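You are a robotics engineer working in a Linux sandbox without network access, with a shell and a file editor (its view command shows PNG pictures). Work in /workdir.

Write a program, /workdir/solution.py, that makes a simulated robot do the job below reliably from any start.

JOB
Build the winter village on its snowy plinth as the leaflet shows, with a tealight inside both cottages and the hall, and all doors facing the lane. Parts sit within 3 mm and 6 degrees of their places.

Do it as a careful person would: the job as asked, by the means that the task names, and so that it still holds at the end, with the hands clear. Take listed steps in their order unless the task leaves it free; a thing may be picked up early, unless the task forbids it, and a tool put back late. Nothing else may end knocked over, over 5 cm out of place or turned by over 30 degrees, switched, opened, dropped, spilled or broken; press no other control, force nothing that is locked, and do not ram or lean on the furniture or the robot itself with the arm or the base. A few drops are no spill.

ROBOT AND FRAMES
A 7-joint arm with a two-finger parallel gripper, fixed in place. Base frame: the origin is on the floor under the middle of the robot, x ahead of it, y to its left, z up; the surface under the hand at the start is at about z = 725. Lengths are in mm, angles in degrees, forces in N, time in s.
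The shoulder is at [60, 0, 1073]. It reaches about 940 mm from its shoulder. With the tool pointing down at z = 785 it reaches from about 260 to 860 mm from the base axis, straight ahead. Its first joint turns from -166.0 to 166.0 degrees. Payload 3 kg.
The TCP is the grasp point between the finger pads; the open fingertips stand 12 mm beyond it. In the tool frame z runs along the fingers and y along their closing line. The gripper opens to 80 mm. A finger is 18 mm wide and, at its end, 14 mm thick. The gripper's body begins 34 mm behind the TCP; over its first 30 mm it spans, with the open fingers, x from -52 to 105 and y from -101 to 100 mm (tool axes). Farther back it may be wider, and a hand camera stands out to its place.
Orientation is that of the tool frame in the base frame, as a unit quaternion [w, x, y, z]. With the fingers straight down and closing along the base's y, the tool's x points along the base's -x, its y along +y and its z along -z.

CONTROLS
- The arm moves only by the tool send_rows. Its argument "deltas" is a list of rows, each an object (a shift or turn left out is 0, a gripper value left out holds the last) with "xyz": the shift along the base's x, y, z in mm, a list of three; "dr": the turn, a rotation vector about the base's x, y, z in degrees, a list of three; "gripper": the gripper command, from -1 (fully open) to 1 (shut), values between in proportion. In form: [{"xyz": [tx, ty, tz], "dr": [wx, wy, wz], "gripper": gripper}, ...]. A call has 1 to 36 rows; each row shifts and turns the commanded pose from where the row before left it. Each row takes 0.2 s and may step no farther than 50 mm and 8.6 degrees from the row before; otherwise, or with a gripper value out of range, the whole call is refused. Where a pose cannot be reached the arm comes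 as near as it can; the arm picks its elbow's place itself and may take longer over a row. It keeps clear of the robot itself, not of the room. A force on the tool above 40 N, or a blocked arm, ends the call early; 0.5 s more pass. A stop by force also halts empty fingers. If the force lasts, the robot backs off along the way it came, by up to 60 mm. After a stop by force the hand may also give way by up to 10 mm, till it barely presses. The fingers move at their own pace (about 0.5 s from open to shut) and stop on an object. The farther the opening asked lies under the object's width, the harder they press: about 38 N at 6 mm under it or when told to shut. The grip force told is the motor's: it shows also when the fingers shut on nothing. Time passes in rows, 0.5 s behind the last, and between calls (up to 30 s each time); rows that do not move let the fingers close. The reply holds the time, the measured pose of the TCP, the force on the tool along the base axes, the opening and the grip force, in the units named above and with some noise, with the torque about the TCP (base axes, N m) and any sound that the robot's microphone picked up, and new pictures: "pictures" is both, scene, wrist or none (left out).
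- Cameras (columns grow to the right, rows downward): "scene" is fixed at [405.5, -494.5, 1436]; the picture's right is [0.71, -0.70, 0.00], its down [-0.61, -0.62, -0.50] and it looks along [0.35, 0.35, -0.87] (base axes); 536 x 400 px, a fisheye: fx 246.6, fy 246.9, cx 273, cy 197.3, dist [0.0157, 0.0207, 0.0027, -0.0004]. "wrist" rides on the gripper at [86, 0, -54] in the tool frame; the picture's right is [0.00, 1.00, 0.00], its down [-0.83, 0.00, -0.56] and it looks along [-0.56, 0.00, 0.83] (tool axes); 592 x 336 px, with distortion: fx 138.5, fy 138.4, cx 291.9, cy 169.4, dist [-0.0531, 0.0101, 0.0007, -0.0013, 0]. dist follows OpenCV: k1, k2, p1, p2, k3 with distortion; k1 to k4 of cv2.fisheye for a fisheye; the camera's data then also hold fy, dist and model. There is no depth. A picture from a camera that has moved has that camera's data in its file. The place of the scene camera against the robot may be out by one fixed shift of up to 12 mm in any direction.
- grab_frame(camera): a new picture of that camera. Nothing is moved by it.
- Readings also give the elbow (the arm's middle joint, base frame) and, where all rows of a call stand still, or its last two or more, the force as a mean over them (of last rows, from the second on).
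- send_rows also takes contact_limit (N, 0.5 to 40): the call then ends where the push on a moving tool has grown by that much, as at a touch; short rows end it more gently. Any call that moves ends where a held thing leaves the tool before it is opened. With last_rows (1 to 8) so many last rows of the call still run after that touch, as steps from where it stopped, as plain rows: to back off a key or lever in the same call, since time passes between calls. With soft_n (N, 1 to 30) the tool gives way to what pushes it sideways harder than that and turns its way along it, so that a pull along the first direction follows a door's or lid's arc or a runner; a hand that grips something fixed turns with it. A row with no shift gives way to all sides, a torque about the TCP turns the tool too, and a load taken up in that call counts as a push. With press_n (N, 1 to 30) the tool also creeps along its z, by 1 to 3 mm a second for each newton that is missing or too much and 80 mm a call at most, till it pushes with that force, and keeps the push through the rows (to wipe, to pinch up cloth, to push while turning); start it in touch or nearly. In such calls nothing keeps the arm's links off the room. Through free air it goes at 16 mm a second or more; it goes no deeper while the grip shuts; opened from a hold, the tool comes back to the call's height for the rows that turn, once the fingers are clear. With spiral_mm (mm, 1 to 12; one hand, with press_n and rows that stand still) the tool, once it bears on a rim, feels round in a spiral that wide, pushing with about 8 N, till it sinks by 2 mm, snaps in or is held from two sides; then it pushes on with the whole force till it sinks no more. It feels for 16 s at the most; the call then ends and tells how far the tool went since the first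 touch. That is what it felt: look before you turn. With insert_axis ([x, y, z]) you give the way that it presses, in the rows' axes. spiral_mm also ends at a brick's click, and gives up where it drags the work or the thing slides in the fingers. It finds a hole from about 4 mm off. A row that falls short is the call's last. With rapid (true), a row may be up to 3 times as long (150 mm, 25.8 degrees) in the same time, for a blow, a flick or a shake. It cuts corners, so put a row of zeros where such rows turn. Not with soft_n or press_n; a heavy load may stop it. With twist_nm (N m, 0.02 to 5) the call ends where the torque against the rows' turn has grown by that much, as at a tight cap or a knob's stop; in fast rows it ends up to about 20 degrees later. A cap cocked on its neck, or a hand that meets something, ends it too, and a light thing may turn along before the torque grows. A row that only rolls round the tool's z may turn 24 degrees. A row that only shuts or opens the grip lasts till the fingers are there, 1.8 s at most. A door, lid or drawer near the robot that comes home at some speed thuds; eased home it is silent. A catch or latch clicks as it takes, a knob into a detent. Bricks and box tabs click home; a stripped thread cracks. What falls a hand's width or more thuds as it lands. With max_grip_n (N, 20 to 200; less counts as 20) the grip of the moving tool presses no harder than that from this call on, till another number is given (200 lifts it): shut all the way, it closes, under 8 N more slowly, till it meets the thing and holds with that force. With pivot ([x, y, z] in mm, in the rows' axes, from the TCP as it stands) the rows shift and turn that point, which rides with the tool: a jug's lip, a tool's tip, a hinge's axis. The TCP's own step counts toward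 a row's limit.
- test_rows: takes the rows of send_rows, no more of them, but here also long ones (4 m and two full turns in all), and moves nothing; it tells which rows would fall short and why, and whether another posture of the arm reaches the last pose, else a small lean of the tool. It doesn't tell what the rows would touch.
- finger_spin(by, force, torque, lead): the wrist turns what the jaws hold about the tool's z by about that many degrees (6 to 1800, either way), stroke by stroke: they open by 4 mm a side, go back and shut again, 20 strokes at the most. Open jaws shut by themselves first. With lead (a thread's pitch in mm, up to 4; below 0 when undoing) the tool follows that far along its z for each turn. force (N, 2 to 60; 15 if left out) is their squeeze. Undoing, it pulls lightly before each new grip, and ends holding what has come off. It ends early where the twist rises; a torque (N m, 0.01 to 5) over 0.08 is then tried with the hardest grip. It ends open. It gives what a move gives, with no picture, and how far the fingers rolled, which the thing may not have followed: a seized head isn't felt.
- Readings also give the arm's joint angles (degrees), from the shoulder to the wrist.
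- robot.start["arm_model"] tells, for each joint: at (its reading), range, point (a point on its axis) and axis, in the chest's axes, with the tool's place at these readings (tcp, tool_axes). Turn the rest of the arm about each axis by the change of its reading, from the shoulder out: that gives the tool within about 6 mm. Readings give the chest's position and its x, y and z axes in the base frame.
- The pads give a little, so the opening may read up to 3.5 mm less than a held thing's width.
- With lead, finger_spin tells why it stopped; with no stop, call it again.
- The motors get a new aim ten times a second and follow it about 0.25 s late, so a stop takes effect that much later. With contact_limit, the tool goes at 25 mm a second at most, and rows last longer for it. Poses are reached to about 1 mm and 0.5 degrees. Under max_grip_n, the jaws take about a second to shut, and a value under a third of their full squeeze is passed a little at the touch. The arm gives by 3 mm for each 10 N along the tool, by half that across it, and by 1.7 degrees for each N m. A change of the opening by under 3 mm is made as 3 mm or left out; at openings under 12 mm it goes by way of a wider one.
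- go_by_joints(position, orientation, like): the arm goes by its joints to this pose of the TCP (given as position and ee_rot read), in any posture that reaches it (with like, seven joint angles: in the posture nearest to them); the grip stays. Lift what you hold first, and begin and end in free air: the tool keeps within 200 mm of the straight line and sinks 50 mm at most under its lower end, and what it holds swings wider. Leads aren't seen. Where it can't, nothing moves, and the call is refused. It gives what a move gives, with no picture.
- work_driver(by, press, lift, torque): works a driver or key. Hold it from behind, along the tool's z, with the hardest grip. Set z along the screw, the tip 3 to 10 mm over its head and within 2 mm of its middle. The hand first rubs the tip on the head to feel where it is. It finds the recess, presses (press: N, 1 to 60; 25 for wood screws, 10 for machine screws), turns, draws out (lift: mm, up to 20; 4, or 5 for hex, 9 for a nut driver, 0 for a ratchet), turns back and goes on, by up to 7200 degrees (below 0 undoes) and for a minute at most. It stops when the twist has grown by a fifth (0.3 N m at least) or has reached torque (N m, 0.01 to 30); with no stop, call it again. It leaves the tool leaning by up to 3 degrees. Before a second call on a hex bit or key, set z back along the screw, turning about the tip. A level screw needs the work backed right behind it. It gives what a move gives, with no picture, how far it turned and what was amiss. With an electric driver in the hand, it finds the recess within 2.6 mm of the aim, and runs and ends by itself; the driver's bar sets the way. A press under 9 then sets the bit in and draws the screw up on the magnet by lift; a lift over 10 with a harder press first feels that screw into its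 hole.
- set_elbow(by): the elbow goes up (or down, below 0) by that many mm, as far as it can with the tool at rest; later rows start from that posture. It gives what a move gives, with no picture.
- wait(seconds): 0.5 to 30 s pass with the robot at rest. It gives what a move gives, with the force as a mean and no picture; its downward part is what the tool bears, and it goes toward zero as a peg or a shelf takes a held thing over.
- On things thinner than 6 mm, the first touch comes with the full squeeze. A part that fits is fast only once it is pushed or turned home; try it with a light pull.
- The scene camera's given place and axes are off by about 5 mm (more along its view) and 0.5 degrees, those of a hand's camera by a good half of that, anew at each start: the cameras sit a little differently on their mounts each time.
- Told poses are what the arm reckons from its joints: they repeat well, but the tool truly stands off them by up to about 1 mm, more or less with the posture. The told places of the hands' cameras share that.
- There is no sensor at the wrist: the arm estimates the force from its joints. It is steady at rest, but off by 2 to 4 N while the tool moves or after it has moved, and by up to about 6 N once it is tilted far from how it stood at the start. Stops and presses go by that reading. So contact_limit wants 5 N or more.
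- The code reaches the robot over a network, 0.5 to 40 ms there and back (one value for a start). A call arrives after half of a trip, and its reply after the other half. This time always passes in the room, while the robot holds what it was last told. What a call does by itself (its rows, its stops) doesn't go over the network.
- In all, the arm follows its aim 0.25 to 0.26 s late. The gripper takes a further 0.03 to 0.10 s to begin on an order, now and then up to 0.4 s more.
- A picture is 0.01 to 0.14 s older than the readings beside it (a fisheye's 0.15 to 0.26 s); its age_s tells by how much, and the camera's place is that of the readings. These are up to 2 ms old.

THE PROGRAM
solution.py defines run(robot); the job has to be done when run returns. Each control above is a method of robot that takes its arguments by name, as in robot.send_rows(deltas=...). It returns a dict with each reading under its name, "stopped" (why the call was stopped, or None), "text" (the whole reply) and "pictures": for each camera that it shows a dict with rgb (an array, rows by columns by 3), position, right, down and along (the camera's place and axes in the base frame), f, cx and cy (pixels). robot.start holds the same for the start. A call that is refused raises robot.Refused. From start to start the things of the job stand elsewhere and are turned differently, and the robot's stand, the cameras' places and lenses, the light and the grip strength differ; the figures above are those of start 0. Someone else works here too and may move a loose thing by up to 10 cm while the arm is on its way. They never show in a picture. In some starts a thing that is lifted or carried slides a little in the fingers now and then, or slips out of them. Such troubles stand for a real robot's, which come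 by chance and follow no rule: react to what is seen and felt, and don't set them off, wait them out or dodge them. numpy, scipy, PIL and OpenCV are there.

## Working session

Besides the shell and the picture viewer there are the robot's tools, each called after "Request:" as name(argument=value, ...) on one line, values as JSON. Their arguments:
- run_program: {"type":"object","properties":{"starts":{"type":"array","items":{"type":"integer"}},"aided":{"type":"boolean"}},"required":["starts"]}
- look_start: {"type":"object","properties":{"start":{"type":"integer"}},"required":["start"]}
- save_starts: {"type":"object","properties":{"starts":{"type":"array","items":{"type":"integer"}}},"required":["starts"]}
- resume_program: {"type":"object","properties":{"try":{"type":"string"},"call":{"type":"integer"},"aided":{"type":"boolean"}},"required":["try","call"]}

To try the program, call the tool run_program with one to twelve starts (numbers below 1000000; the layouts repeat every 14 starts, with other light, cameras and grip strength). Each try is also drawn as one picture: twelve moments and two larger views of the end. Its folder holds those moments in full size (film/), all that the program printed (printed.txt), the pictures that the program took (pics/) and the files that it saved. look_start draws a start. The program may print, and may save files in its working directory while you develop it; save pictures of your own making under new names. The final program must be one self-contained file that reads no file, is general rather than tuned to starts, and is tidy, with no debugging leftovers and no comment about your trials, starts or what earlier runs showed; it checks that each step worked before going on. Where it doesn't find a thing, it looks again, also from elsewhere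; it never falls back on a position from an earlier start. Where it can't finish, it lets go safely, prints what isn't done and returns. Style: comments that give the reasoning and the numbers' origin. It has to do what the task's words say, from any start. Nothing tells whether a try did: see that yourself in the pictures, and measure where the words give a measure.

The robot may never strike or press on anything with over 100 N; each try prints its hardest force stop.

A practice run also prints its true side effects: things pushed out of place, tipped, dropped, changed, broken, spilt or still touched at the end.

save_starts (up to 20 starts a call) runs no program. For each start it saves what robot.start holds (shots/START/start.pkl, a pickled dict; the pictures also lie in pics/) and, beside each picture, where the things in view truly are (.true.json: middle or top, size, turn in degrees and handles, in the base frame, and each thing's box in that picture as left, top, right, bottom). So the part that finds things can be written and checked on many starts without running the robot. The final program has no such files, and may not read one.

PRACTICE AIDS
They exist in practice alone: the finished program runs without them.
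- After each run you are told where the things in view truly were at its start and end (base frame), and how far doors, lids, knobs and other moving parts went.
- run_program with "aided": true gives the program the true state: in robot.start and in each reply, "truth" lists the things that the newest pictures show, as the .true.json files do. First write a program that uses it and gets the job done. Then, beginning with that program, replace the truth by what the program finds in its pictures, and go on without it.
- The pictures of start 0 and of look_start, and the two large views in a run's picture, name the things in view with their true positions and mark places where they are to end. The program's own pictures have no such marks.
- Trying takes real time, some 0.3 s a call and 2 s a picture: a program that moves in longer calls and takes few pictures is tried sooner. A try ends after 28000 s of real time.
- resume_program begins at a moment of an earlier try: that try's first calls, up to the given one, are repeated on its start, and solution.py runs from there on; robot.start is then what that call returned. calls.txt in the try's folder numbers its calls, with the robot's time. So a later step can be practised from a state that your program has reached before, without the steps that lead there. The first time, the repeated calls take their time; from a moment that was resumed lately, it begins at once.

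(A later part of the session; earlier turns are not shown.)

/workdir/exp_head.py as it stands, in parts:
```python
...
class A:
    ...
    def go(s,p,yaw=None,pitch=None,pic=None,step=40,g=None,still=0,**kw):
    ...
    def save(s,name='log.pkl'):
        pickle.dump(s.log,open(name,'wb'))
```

View /workdir/v/a.png

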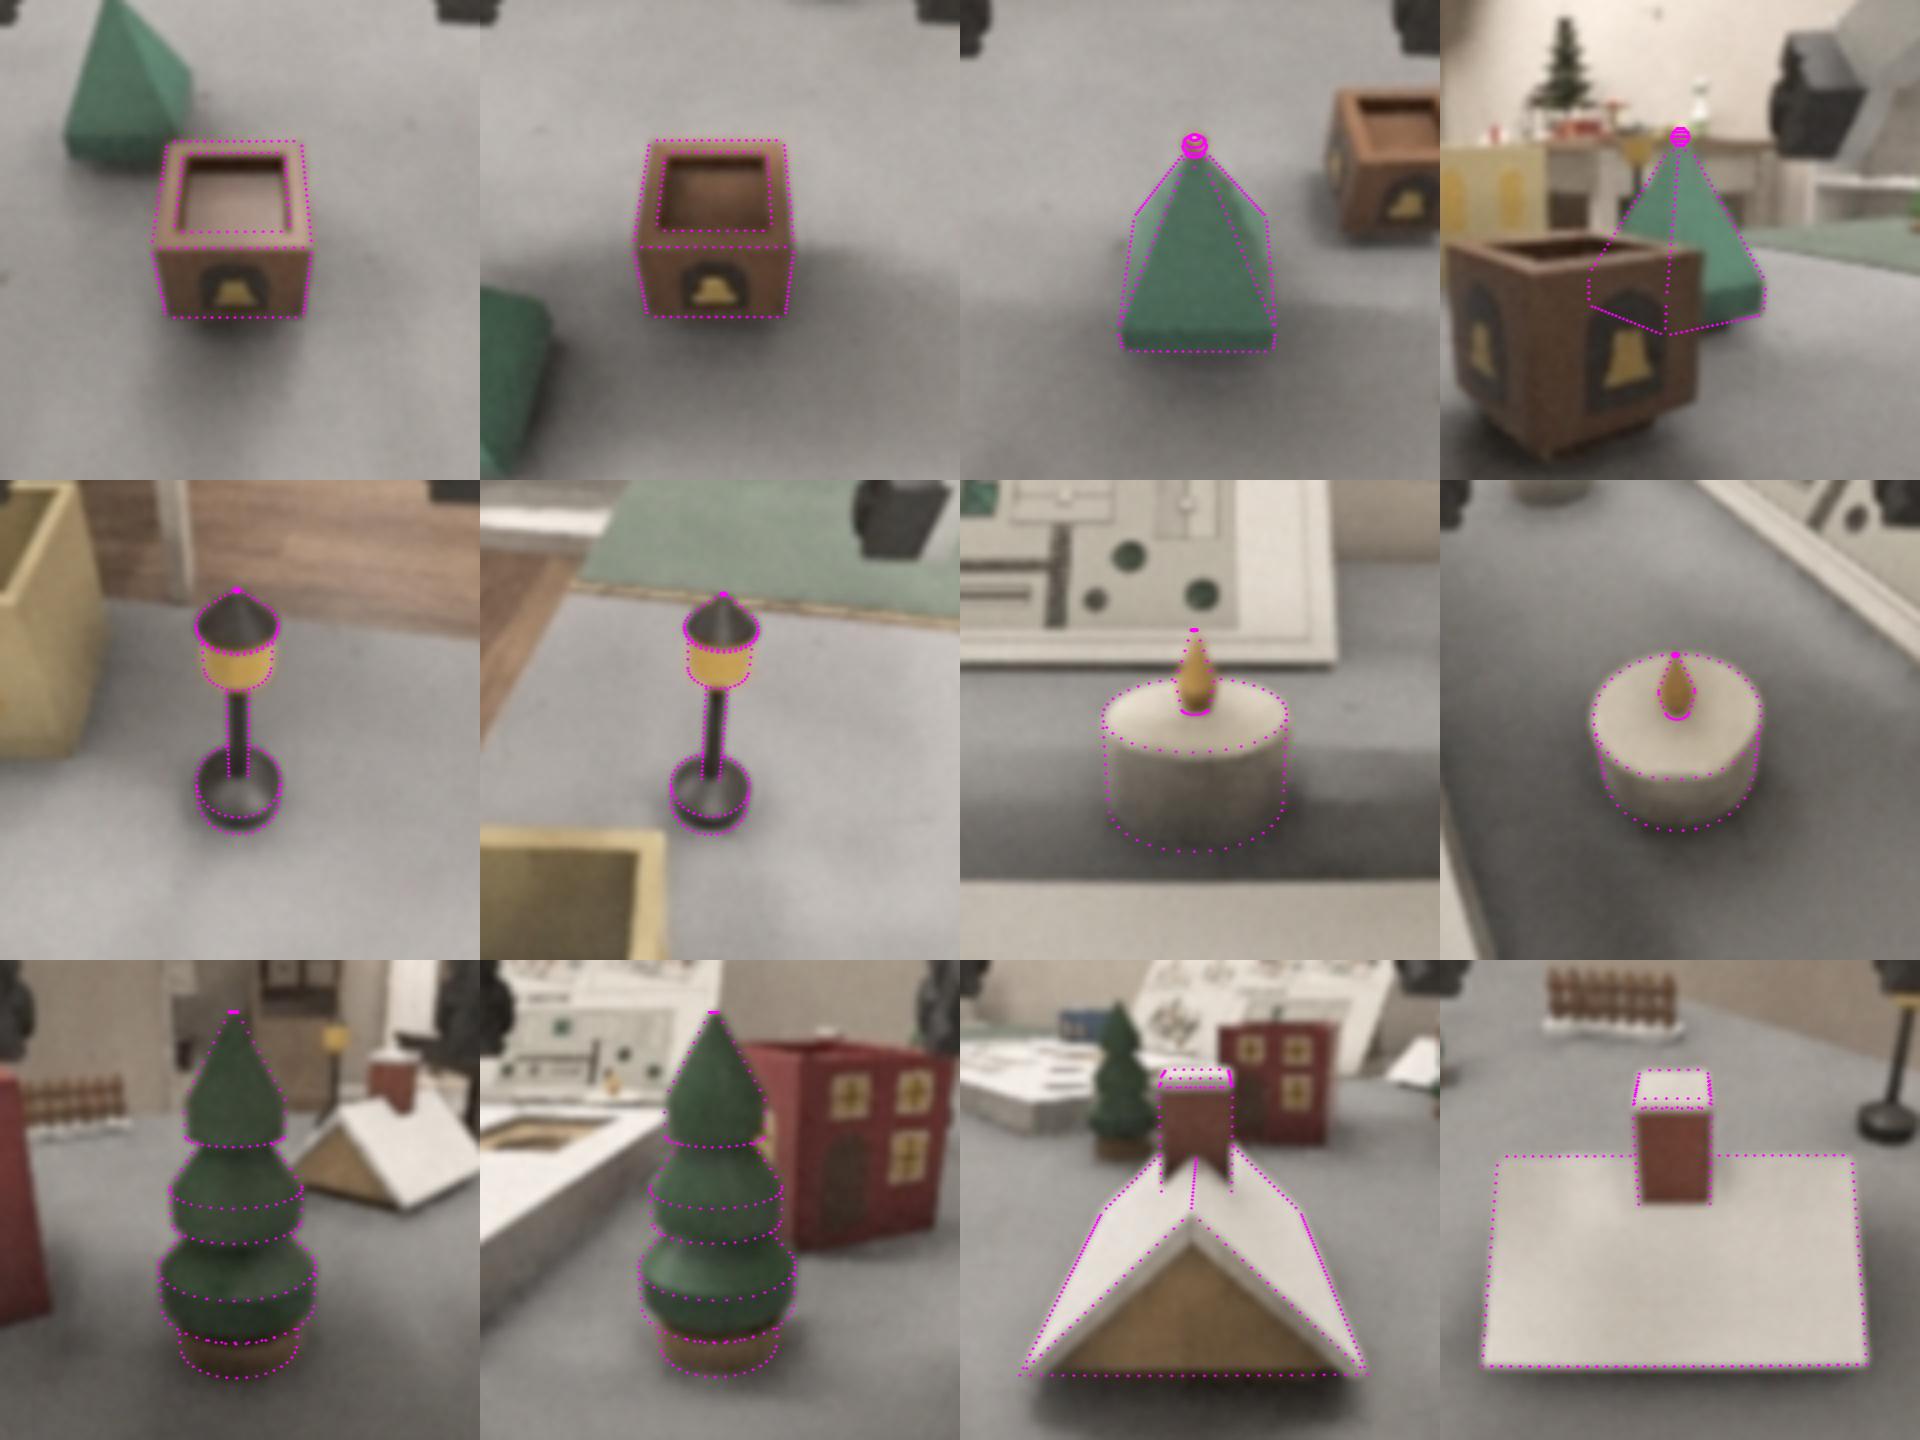

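View /workdir/v/b.png

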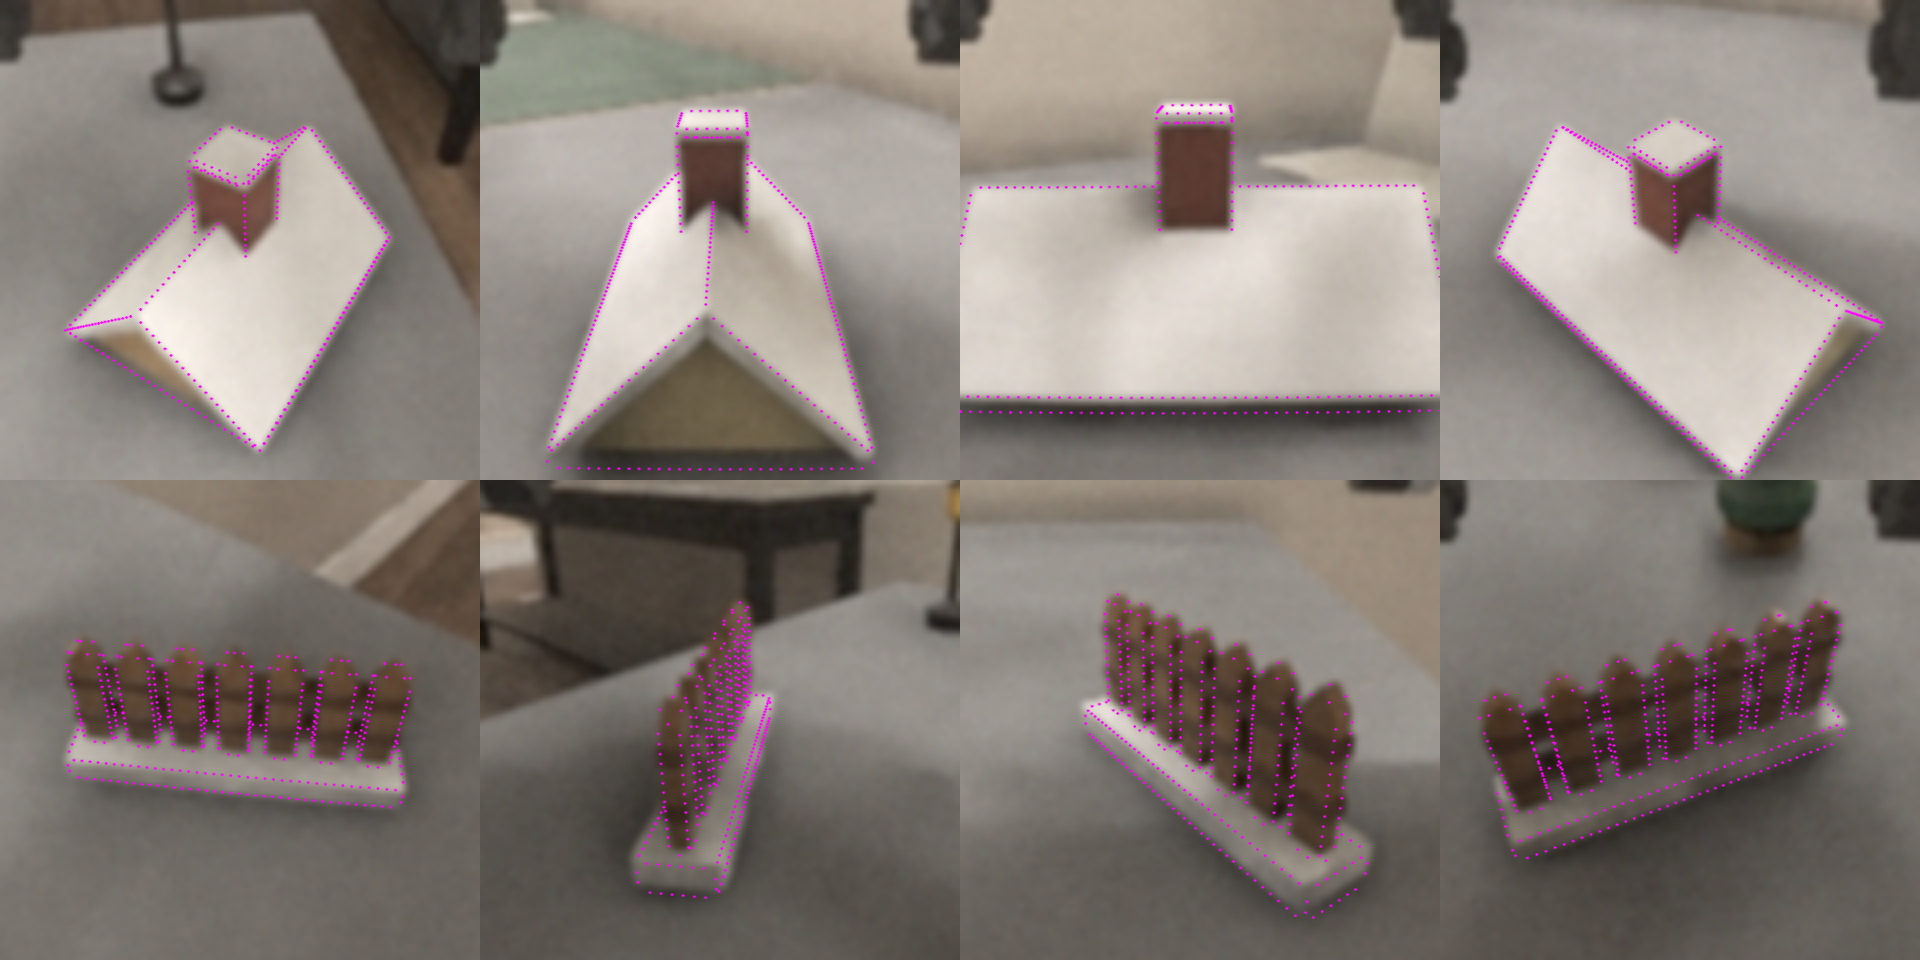

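```bash
cd /workdir; cat exp_head.py kin.py > solution.py; cat >> solution.py <<'E'
def run(robot):
    a=A(robot)
    c=robot.start['pictures']['scene']; print(c['position'],c['along'])
    a.go([400,-470,1060])
    for yaw in (-90,-45,0,45,90,130):
        a.go([400,-470,1060],yaw,0,pic='scene')
    a.go([420,-470,1130],0,0,pic='scene')
    a.go([420,-470,1130],90,0,pic='scene')
    a.go([400,-470,1100],90,30,pic='scene')
    a.go([400,-470,1100],-90,30,pic='scene')
    a.save()
E
```

```text
(no output)
```

Request:
run_program(starts=[9])

```text
start 9: the program ran to its end; ended at 30 s after 11 calls; force stops 0; side effects: none; picture: runs/009_start9/film.png
truly, at the start (base frame, mm): snowy plinth middle [451.0, -14.0, 736.0], turned -92.0 degrees; battery tealight middle [648.0, 202.0, 743.0], turned 21.0 degrees; red cottage middle [359.0, -523.0, 756.0], turned 44.0 degrees; short snowy roof middle [476.0, -386.0, 754.0], turned 32.0 degrees; battery tealight middle [631.0, 111.0, 743.0], turned -13.0 degrees; cream church hall middle [334.0, 282.0, 756.0], turned -33.0 degrees; long snowy roof middle [673.0, 320.0, 755.0], turned 104.0 degrees; battery tealight middle [708.0, -336.0, 743.0], turned 121.0 degrees; blue cottage middle [471.0, 302.0, 756.0], turned -178.0 degrees; short snowy roof middle [695.0, -480.0, 754.0], turned -168.0 degrees; cream church tower middle [328.0, 414.0, 769.0], turned -91.0 degrees; brown belfry middle [372.0, 506.0, 744.0], turned -94.0 degrees; teal spire middle [458.0, 464.0, 756.0], turned -50.0 degrees; green wooden fir middle [763.0, -264.0, 762.0], turned 92.0 degrees; green wooden fir middle [302.0, -194.0, 762.0], turned -178.0 degrees; green wooden fir middle [366.0, -437.0, 762.0],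 turned -161.0 degrees
truly, at the end (base frame, mm): snowy plinth middle [451.0, -14.0, 736.0], turned -92.0 degrees; battery tealight middle [648.0, 202.0, 743.0], turned 21.0 degrees; red cottage middle [359.0, -523.0, 756.0], turned 44.0 degrees; short snowy roof middle [476.0, -386.0, 754.0], turned 32.0 degrees; battery tealight middle [631.0, 111.0, 743.0], turned -13.0 degrees; cream church hall middle [334.0, 282.0, 756.0], turned -33.0 degrees; long snowy roof middle [673.0, 320.0, 755.0], turned 104.0 degrees; blue cottage middle [471.0, 302.0, 756.0], turned -178.0 degrees; short snowy roof middle [695.0, -480.0, 754.0], turned -168.0 degrees; cream church tower middle [328.0, 414.0, 769.0], turned -91.0 degrees; brown belfry middle [372.0, 506.0, 744.0], turned -94.0 degrees; teal spire middle [458.0, 464.0, 756.0], turned -50.0 degrees; green wooden fir middle [302.0, -194.0, 762.0], turned -178.0 degrees; green wooden fir middle [366.0, -437.0, 762.0], turned -161.0 degrees; black lamp post middle [623.0, -393.0, 763.0], turned 72.0 degrees; black lamp post middle [398.0, 452.0, 763.0], turned -164.0 degrees
[ 231.4 -497.3 1279.2] [ 0.73  0.18 -0.66]
go [ 400. -470. 1060.] 0 [ 1.  -0.3  0.6] [0.23 0.   0.11] None [-0.4, 0.7, -1.0] 80.1 [5.9, 13.3, -63.8, 111.9, 13.5, 62.9, -63.6]
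go [ 400. -470. 1060.] -90 [0.9 0.2 0.5] [-0.16 -0.    0.16] None [-1.5, -0.3, -1.2] 80.1 [18.1, 25.8, -80.5, 111.3, 27.8, 66.6, 16.8]
go [ 400. -470. 1060.] -45 [ 0.5 -0.2  0.8] [-0.06  0.15  0.08] None [0.4, 0.2, -1.6] 80.1 [12.4, 17.3, -71.7, 111.8, 18.1, 63.8, -21.8]
go [ 400. -470. 1060.] 0 [1.  0.3 0.3] [-0.11  0.    0.11] None [0.5, 0.0, -0.7] 80.1 [6.2, 13.0, -63.8, 112.2, 13.2, 62.5, -63.4]
go [ 400. -470. 1060.] 45 [0.3 0.3 0.1] [-0.04  0.11 -0.08] None [0.2, -0.5, -0.3] 80.1 [-0.5, 10.6, -56.3, 112.4, 9.8, 62.1, -105.9]
go [ 400. -470. 1060.] 90 [0.4 0.6 0.2] [-0.24  0.08  0.08] None [-0.1, -0.4, -0.1] 80.1 [-6.1, 9.1, -50.1, 112.5, 7.8, 61.7, -149.6]
go [ 400. -470. 1060.] 130 [0.1 0.  0.2] [ 0.05  0.1  -0.16] None [-0.5, -0.9, 0.5] 80.1 [-10.5, 8.6, -45.5, 112.3, 6.9, 61.8, -188.9]
go [ 420. -470. 1130.] 0 [ 1.   0.3 -0.1] [ 0.23  0.   -0.23] None [0.0, -1.7, -2.4] 80.1 [4.6, 11.7, -61.8, 102.1, 10.9, 72.8, -59.8]
go [ 420. -470. 1130.] 90 [0.7 0.2 0.1] [-0.16  0.16 -0.16] None [-0.1, -1.5, -1.2] 80.1 [-5.7, 8.7, -49.7, 102.4, 6.7, 72.0, -146.9]
go [ 400. -470. 1100.] 90 [ 0.8  0.  -0.2] [-0.   -0.24  0.27] None [1.3, 0.0, 0.9] 80.1 [-24.8, 29.0, -46.2, 81.3, 30.5, 106.9, -161.2]
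go [ 400. -470. 1100.] -90 [0.9 0.1 0.1] [-0.16  0.16 -0.04] None [0.1, -0.5, -2.2] 80.1 [-29.2, -5.5, -21.5, 127.5, -34.3, 38.4, 62.5]
```

```bash
cd /workdir; ls; ls runs; cat src/00_head.py src/10_geometry.py src/30_view.py
```

```text
bundle.py
d1.py
d2.py
dims.py
exp_head.py
kin.py
lib.py
mont.py
pics
runs
shots
sideview.py
solution.py
src
start0
v
002_start1
003_start4
004_start4
005_start18
006_start4
007_start4
008_start4
009_start9
"""Builds the winter village on its plinth, step by step as the leaflet shows.

The hand's camera is calibrated on the plinth and the parts are found by colour and outline. Each
part is then measured again from close by, gripped, measured in the hand together with the plinth,
and lowered into its recess, which leaves it 0.8 mm of play a side. Lengths are in mm, angles in
degrees, and poses are 4 x 4 matrices in the base frame unless said otherwise.
"""
import itertools

import cv2
import numpy as np
from scipy.spatial import ConvexHull
from scipy.spatial.transform import Rotation


# ---------------------------------------------------------------------------------- geometry

def frame(position=(0, 0, 0), yaw=0.0, pitch=0.0):
    """The pose at a position, turned about z and then about its own y."""
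    pose = np.eye(4)
    pose[:3, :3] = Rotation.from_euler('ZY', [yaw, pitch], degrees=True).as_matrix()
    pose[:3, 3] = position
    return pose


def tool_frame(position=(0, 0, 0), yaw=0.0, lean=0.0):
    """A pose of the TCP. The camera faces towards yaw; lean swings the fingers that way."""
    return frame(position, yaw, 180 - lean)


def carry(pose, points):
    return np.asarray(points, float) @ pose[:3, :3].T + pose[:3, 3]


def invert(pose):
    return np.linalg.inv(pose)


def nudge(pose, step):
    """The pose shifted by step[:3] and turned about its origin by the rotation vector step[3:]."""
    moved = pose.copy()
    moved[:3, 3] += step[:3]
    if len(step) > 3:
        moved[:3, :3] = Rotation.from_rotvec(step[3:], degrees=True).as_matrix() @ pose[:3, :3]
    return moved


def step_between(start, end):
    """The step for which nudge(start, step) is end."""
    turn = Rotation.from_matrix(end[:3, :3] @ start[:3, :3].T).as_rotvec(degrees=True)
    return np.r_[end[:3, 3] - start[:3, 3], turn]


def raised(pose, height):
    return nudge(pose, np.array([0.0, 0.0, height]))


def yaw_of(pose):
    """The turn about z, read from the y axis, which stays level when the tool leans."""
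    return np.degrees(np.arctan2(-pose[0, 1], pose[1, 1]))


def wrap(angle):
    return (angle + 180) % 360 - 180


def unit(vectors):
    return vectors / np.maximum(np.linalg.norm(vectors, axis=-1, keepdims=True), 1e-9)


def box(width, depth, bottom, top, x=0.0, y=0.0):
    return np.array([[x + i * width / 2, y + j * depth / 2, z]
                     for i in (-1, 1) for j in (-1, 1) for z in (bottom, top)])


def ring(diameter, z, x=0.0, y=0.0, corners=40):
    angles = np.arange(corners) * 2 * np.pi / corners
    return np.c_[x + diameter / 2 * np.cos(angles), y + diameter / 2 * np.sin(angles),
                 np.full(corners, z)]


def rectangle(width, depth, z, x=0.0, y=0.0):
    return np.array([[x + i * width / 2, y + j * depth / 2, z]
                     for i, j in ((1, 1), (-1, 1), (-1, -1), (1, -1))])


def lathe(*profile):
    """The corners of a turned solid, from (diameter, height) pairs."""
    return np.vstack([ring(diameter, z) for diameter, z in profile])


def prism(section, length, axis):
    """The corners of a solid with the given (across, z) section that runs along x or y."""
    corners = np.array([[end, across, z] for across, z in section for end in (-length / 2, length / 2)])
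    return corners if axis == 'x' else corners[:, [1, 0, 2]]


def edge_samples(start, end, left, right, spacing):
    """Rows of point, direction and the two faces' normals along an edge, clear of its corners."""
    length = np.linalg.norm(end - start)
    count = max(1, int(length / spacing) - 1)
    along = (np.arange(count) + 1) / (count + 1)
    points = start + along[:, None] * (end - start)
    return np.c_[points, np.tile(np.r_[(end - start) / length, left, right], (count, 1))]


class Solid:
    """A convex piece of a thing, in one colour."""

    def __init__(self, corners, colour=None):
        self.hull = ConvexHull(corners)
        self.corners = self.hull.points[self.hull.vertices]
        self.planes = np.unique(self.hull.equations.round(4), axis=0)
        self.colour = colour

    def edges(self, spacing):
        normals, rows = self.hull.equations[:, :3], []
        for face, neighbours in enumerate(self.hull.neighbors):
            for corner, other in enumerate(neighbours):
                if other > face and normals[face] @ normals[other] < 0.9999:
                    ends = self.hull.points[np.delete(self.hull.simplices[face], corner)]
                    rows.append(edge_samples(*ends, normals[face], normals[other], spacing))
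        return np.vstack(rows)

    def distance(self, points):
        """How far points lie outside (a little short of the truth beyond edges and corners)."""
        return (points @ self.planes[:, :3].T + self.planes[:, 3]).max(axis=-1)

    def hides(self, points, eye, grow):
        """Whether the solid, grown by so much, lies on the lines of sight from eye to points."""
        depth = points @ self.planes[:, :3].T + self.planes[:, 3] - grow
        rate = (eye - points) @ self.planes[:, :3].T
        crossing = -depth / np.where(np.abs(rate) < 1e-9, 1e-9, rate)
        enter = np.where(rate <= -1e-9, crossing, 0).max(axis=1).clip(0)
        leave = np.where(rate > -1e-9, crossing, 1).min(axis=1).clip(None, 1)
        return enter < leave


class Shape:
    """Solids, plus rims: closed anticlockwise lines on faces that look up, such as openings."""

    def __init__(self, solids, rims=(), spacing=2.0):
        self.solids = [Solid(corners, colour) for colour, corners in solids]
        self.corners = np.vstack([solid.corners for solid in self.solids])
        self.height = self.corners[:, 2].max()
        self.radius = np.linalg.norm(self.corners[:, :2], axis=1).max()
        rows = [solid.edges(spacing) for solid in self.solids]
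        up = np.array([0.0, 0.0, 1.0])
        for rim in rims:
            for start, end in zip(rim, np.roll(rim, -1, axis=0)):
                rows.append(edge_samples(start, end, up, unit(np.cross(up, end - start)), spacing))
        self.edges = np.vstack(rows)

    def distance(self, points):
        return np.min([solid.distance(points) for solid in self.solids], axis=0)

    def hides(self, points, eye, grow):
        return np.any([solid.hides(points, eye, grow) for solid in self.solids], axis=0)

    def seen_edges(self, eye):
        """The edge samples that show from eye: outlines and sharp creases that nothing covers."""
        sight = unit(eye - self.edges[:, :3])
        left, right = ((self.edges[:, i:i + 3] * sight).sum(axis=1) for i in (6, 9))
        sharp = (self.edges[:, 6:9] * self.edges[:, 9:]).sum(axis=1) < 0.85
        edges = self.edges[(np.maximum(left, right) > 0) & (sharp | (left * right < 0))]
        return edges[~self.hides(edges[:, :3], eye, -0.1)]


# ------------------------------------------------------------------------------------ pictures

class Camera:
    """The hand's camera: its lens, and its true place on the tool as far as it is known."""

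    def __init__(self, start):
        picture = start['pictures']['wrist']
        self.focal = np.array([picture['f'], picture.get('fy', picture['f'])])
        # The told centre counts from the first pixel's corner, arrays from its middle.
        self.centre = np.array([picture['cx'], picture['cy']]) - 0.5
        self.dist = np.array(picture['dist'], float)
        self.told_mount = frame(CAMERA_PLACE)
        self.told_mount[:3, :3] = told_pose(start)[:3, :3].T @ self.axes(picture)
        self.mount = self.told_mount.copy()

    @staticmethod
    def axes(picture):
        return Rotation.from_matrix(np.c_[picture['right'], picture['down'], picture['along']]).as_matrix()

    def project(self, points):
        """Pixels of points given in the camera's frame; those behind it fall far outside."""
        k1, k2, p1, p2, k3 = self.dist
        depth = np.maximum(points[..., 2], 1e-3)
        x, y = (np.clip(points[..., i] / depth, -4, 4) for i in (0, 1))
        r2 = x * x + y * y
        gain = 1 + r2 * (k1 + r2 * (k2 + r2 * k3))
        return np.stack([x * gain + 2 * p1 * x * y + p2 * (r2 + 2 * x * x),
                         y * gain + p1 * (r2 + 2 * y * y) + 2 * p2 * x * y], -1) * self.focal + self.centre

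    def rays(self, pixels):
        flat = ((np.asarray(pixels, float) - self.centre) / self.focal).reshape(-1, 1, 2)
        ideal = cv2.undistortPointsIter(flat, np.eye(3), self.dist, None, None, (cv2.TERM_CRITERIA_COUNT, 30, 0))
        return np.c_[ideal.reshape(-1, 2), np.ones(len(flat))]


def told_pose(reply):
    pose = frame(reply['position'])
    pose[:3, :3] = Rotation.from_quat(np.roll(reply['ee_rot'], -1)).as_matrix()
    return pose


def sample(image, pixels):
    """The image, interpolated at pixels of any leading shape."""
    flat = pixels.reshape(-1, 2).astype(np.float32)
    rows = np.pad(flat, ((0, -len(flat) % 1024), (0, 0))).reshape(-1, 1024, 2)
    values = cv2.remap(image, rows, None, cv2.INTER_CUBIC, borderMode=cv2.BORDER_REPLICATE)
    return values.reshape(-1, *image.shape[2:])[:len(flat)].reshape(*pixels.shape[:-1], *image.shape[2:])


class View:
    """One picture of the hand's camera, with the pose of the tool and of its fingers."""

    def __init__(self, camera, reply):
        picture = reply['pictures']['wrist']
        self.camera = camera
        # The picture's axes are told more finely than the tool's quaternion.
        self.tool = frame(reply['position'])
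        self.tool[:3, :3] = camera.axes(picture) @ camera.told_mount[:3, :3].T
        self.hand = hand_outline(reply['finger_gap'])
        self.rgb = cv2.GaussianBlur(picture['rgb'].astype(np.float32) / 255, (0, 0), 0.6)
        # Lenses blur light, not its coded values: edges lie true only in linear light.
        self.light = cv2.GaussianBlur((picture['rgb'].astype(np.float32) / 255) ** 2.2, (0, 0), 0.6)

    @property
    def pose(self):
        return self.tool @ self.camera.mount

    def project(self, points):
        return self.camera.project(carry(invert(self.pose), points))

    def shows(self, points, others=()):
        """Whether points are in the picture and hidden by neither the hand nor (shape, pose)s."""
        pixels = self.project(points)
        seen = ((pixels > 5) & (pixels < np.array(self.rgb.shape[1::-1]) - 6)).all(axis=1)
        eye = self.pose[:3, 3]
        for shape, pose in [(self.hand, self.tool), *others]:
            back = invert(pose)
            seen[seen] = ~shape.hides(carry(back, points[seen]), carry(back, eye), 1.5)
        return seen

    def find_edges(self, points, directions, reach):
        """Looks for the edge near each point, across its direction and up to reach pixels away.

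        Returns the pixels found, the normals searched along and the edges' contrast.
        """
        pixels = self.project(points)
        along = unit(self.project(points + 0.5 * directions) - pixels)
        normals = along[:, ::-1] * (1, -1)
        offsets = np.arange(-reach - 1, reach + 1.1, 0.25)
        lines = pixels[:, None] + offsets[:, None] * normals[:, None]
        profile = sum(sample(self.light, lines + k * along[:, None]) for k in (-1, 0, 1)) / 3
        slope = np.linalg.norm(profile[:, 4:] - profile[:, :-4], axis=2)
        offsets = offsets[2:-2]
        # Contrast is judged against the local light, so that dark edges count like bright ones.
        contrast = slope / np.sqrt(profile[:, 2:-2].mean(axis=2).clip(0) + 0.01)
        peaks = (slope[:, 1:-1] >= slope[:, :-2]) & (slope[:, 1:-1] > slope[:, 2:])
        merit = peaks * np.sqrt(contrast[:, 1:-1]) * np.exp(-0.5 * (offsets[1:-1] / reach) ** 2)
        rows, best = np.arange(len(points)), merit.argmax(axis=1) + 1
        before, peak, after = (slope[rows, best + k] for k in (-1, 0, 1))
        shift = offsets[best] + 0.125 * np.clip((after - before) / (2 * peak - before - after + 1e-9), -1, 1)
        return pixels + shift[:, None] * normals, normals, contrast[rows, best] * (merit.max(axis=1) > 0)
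```

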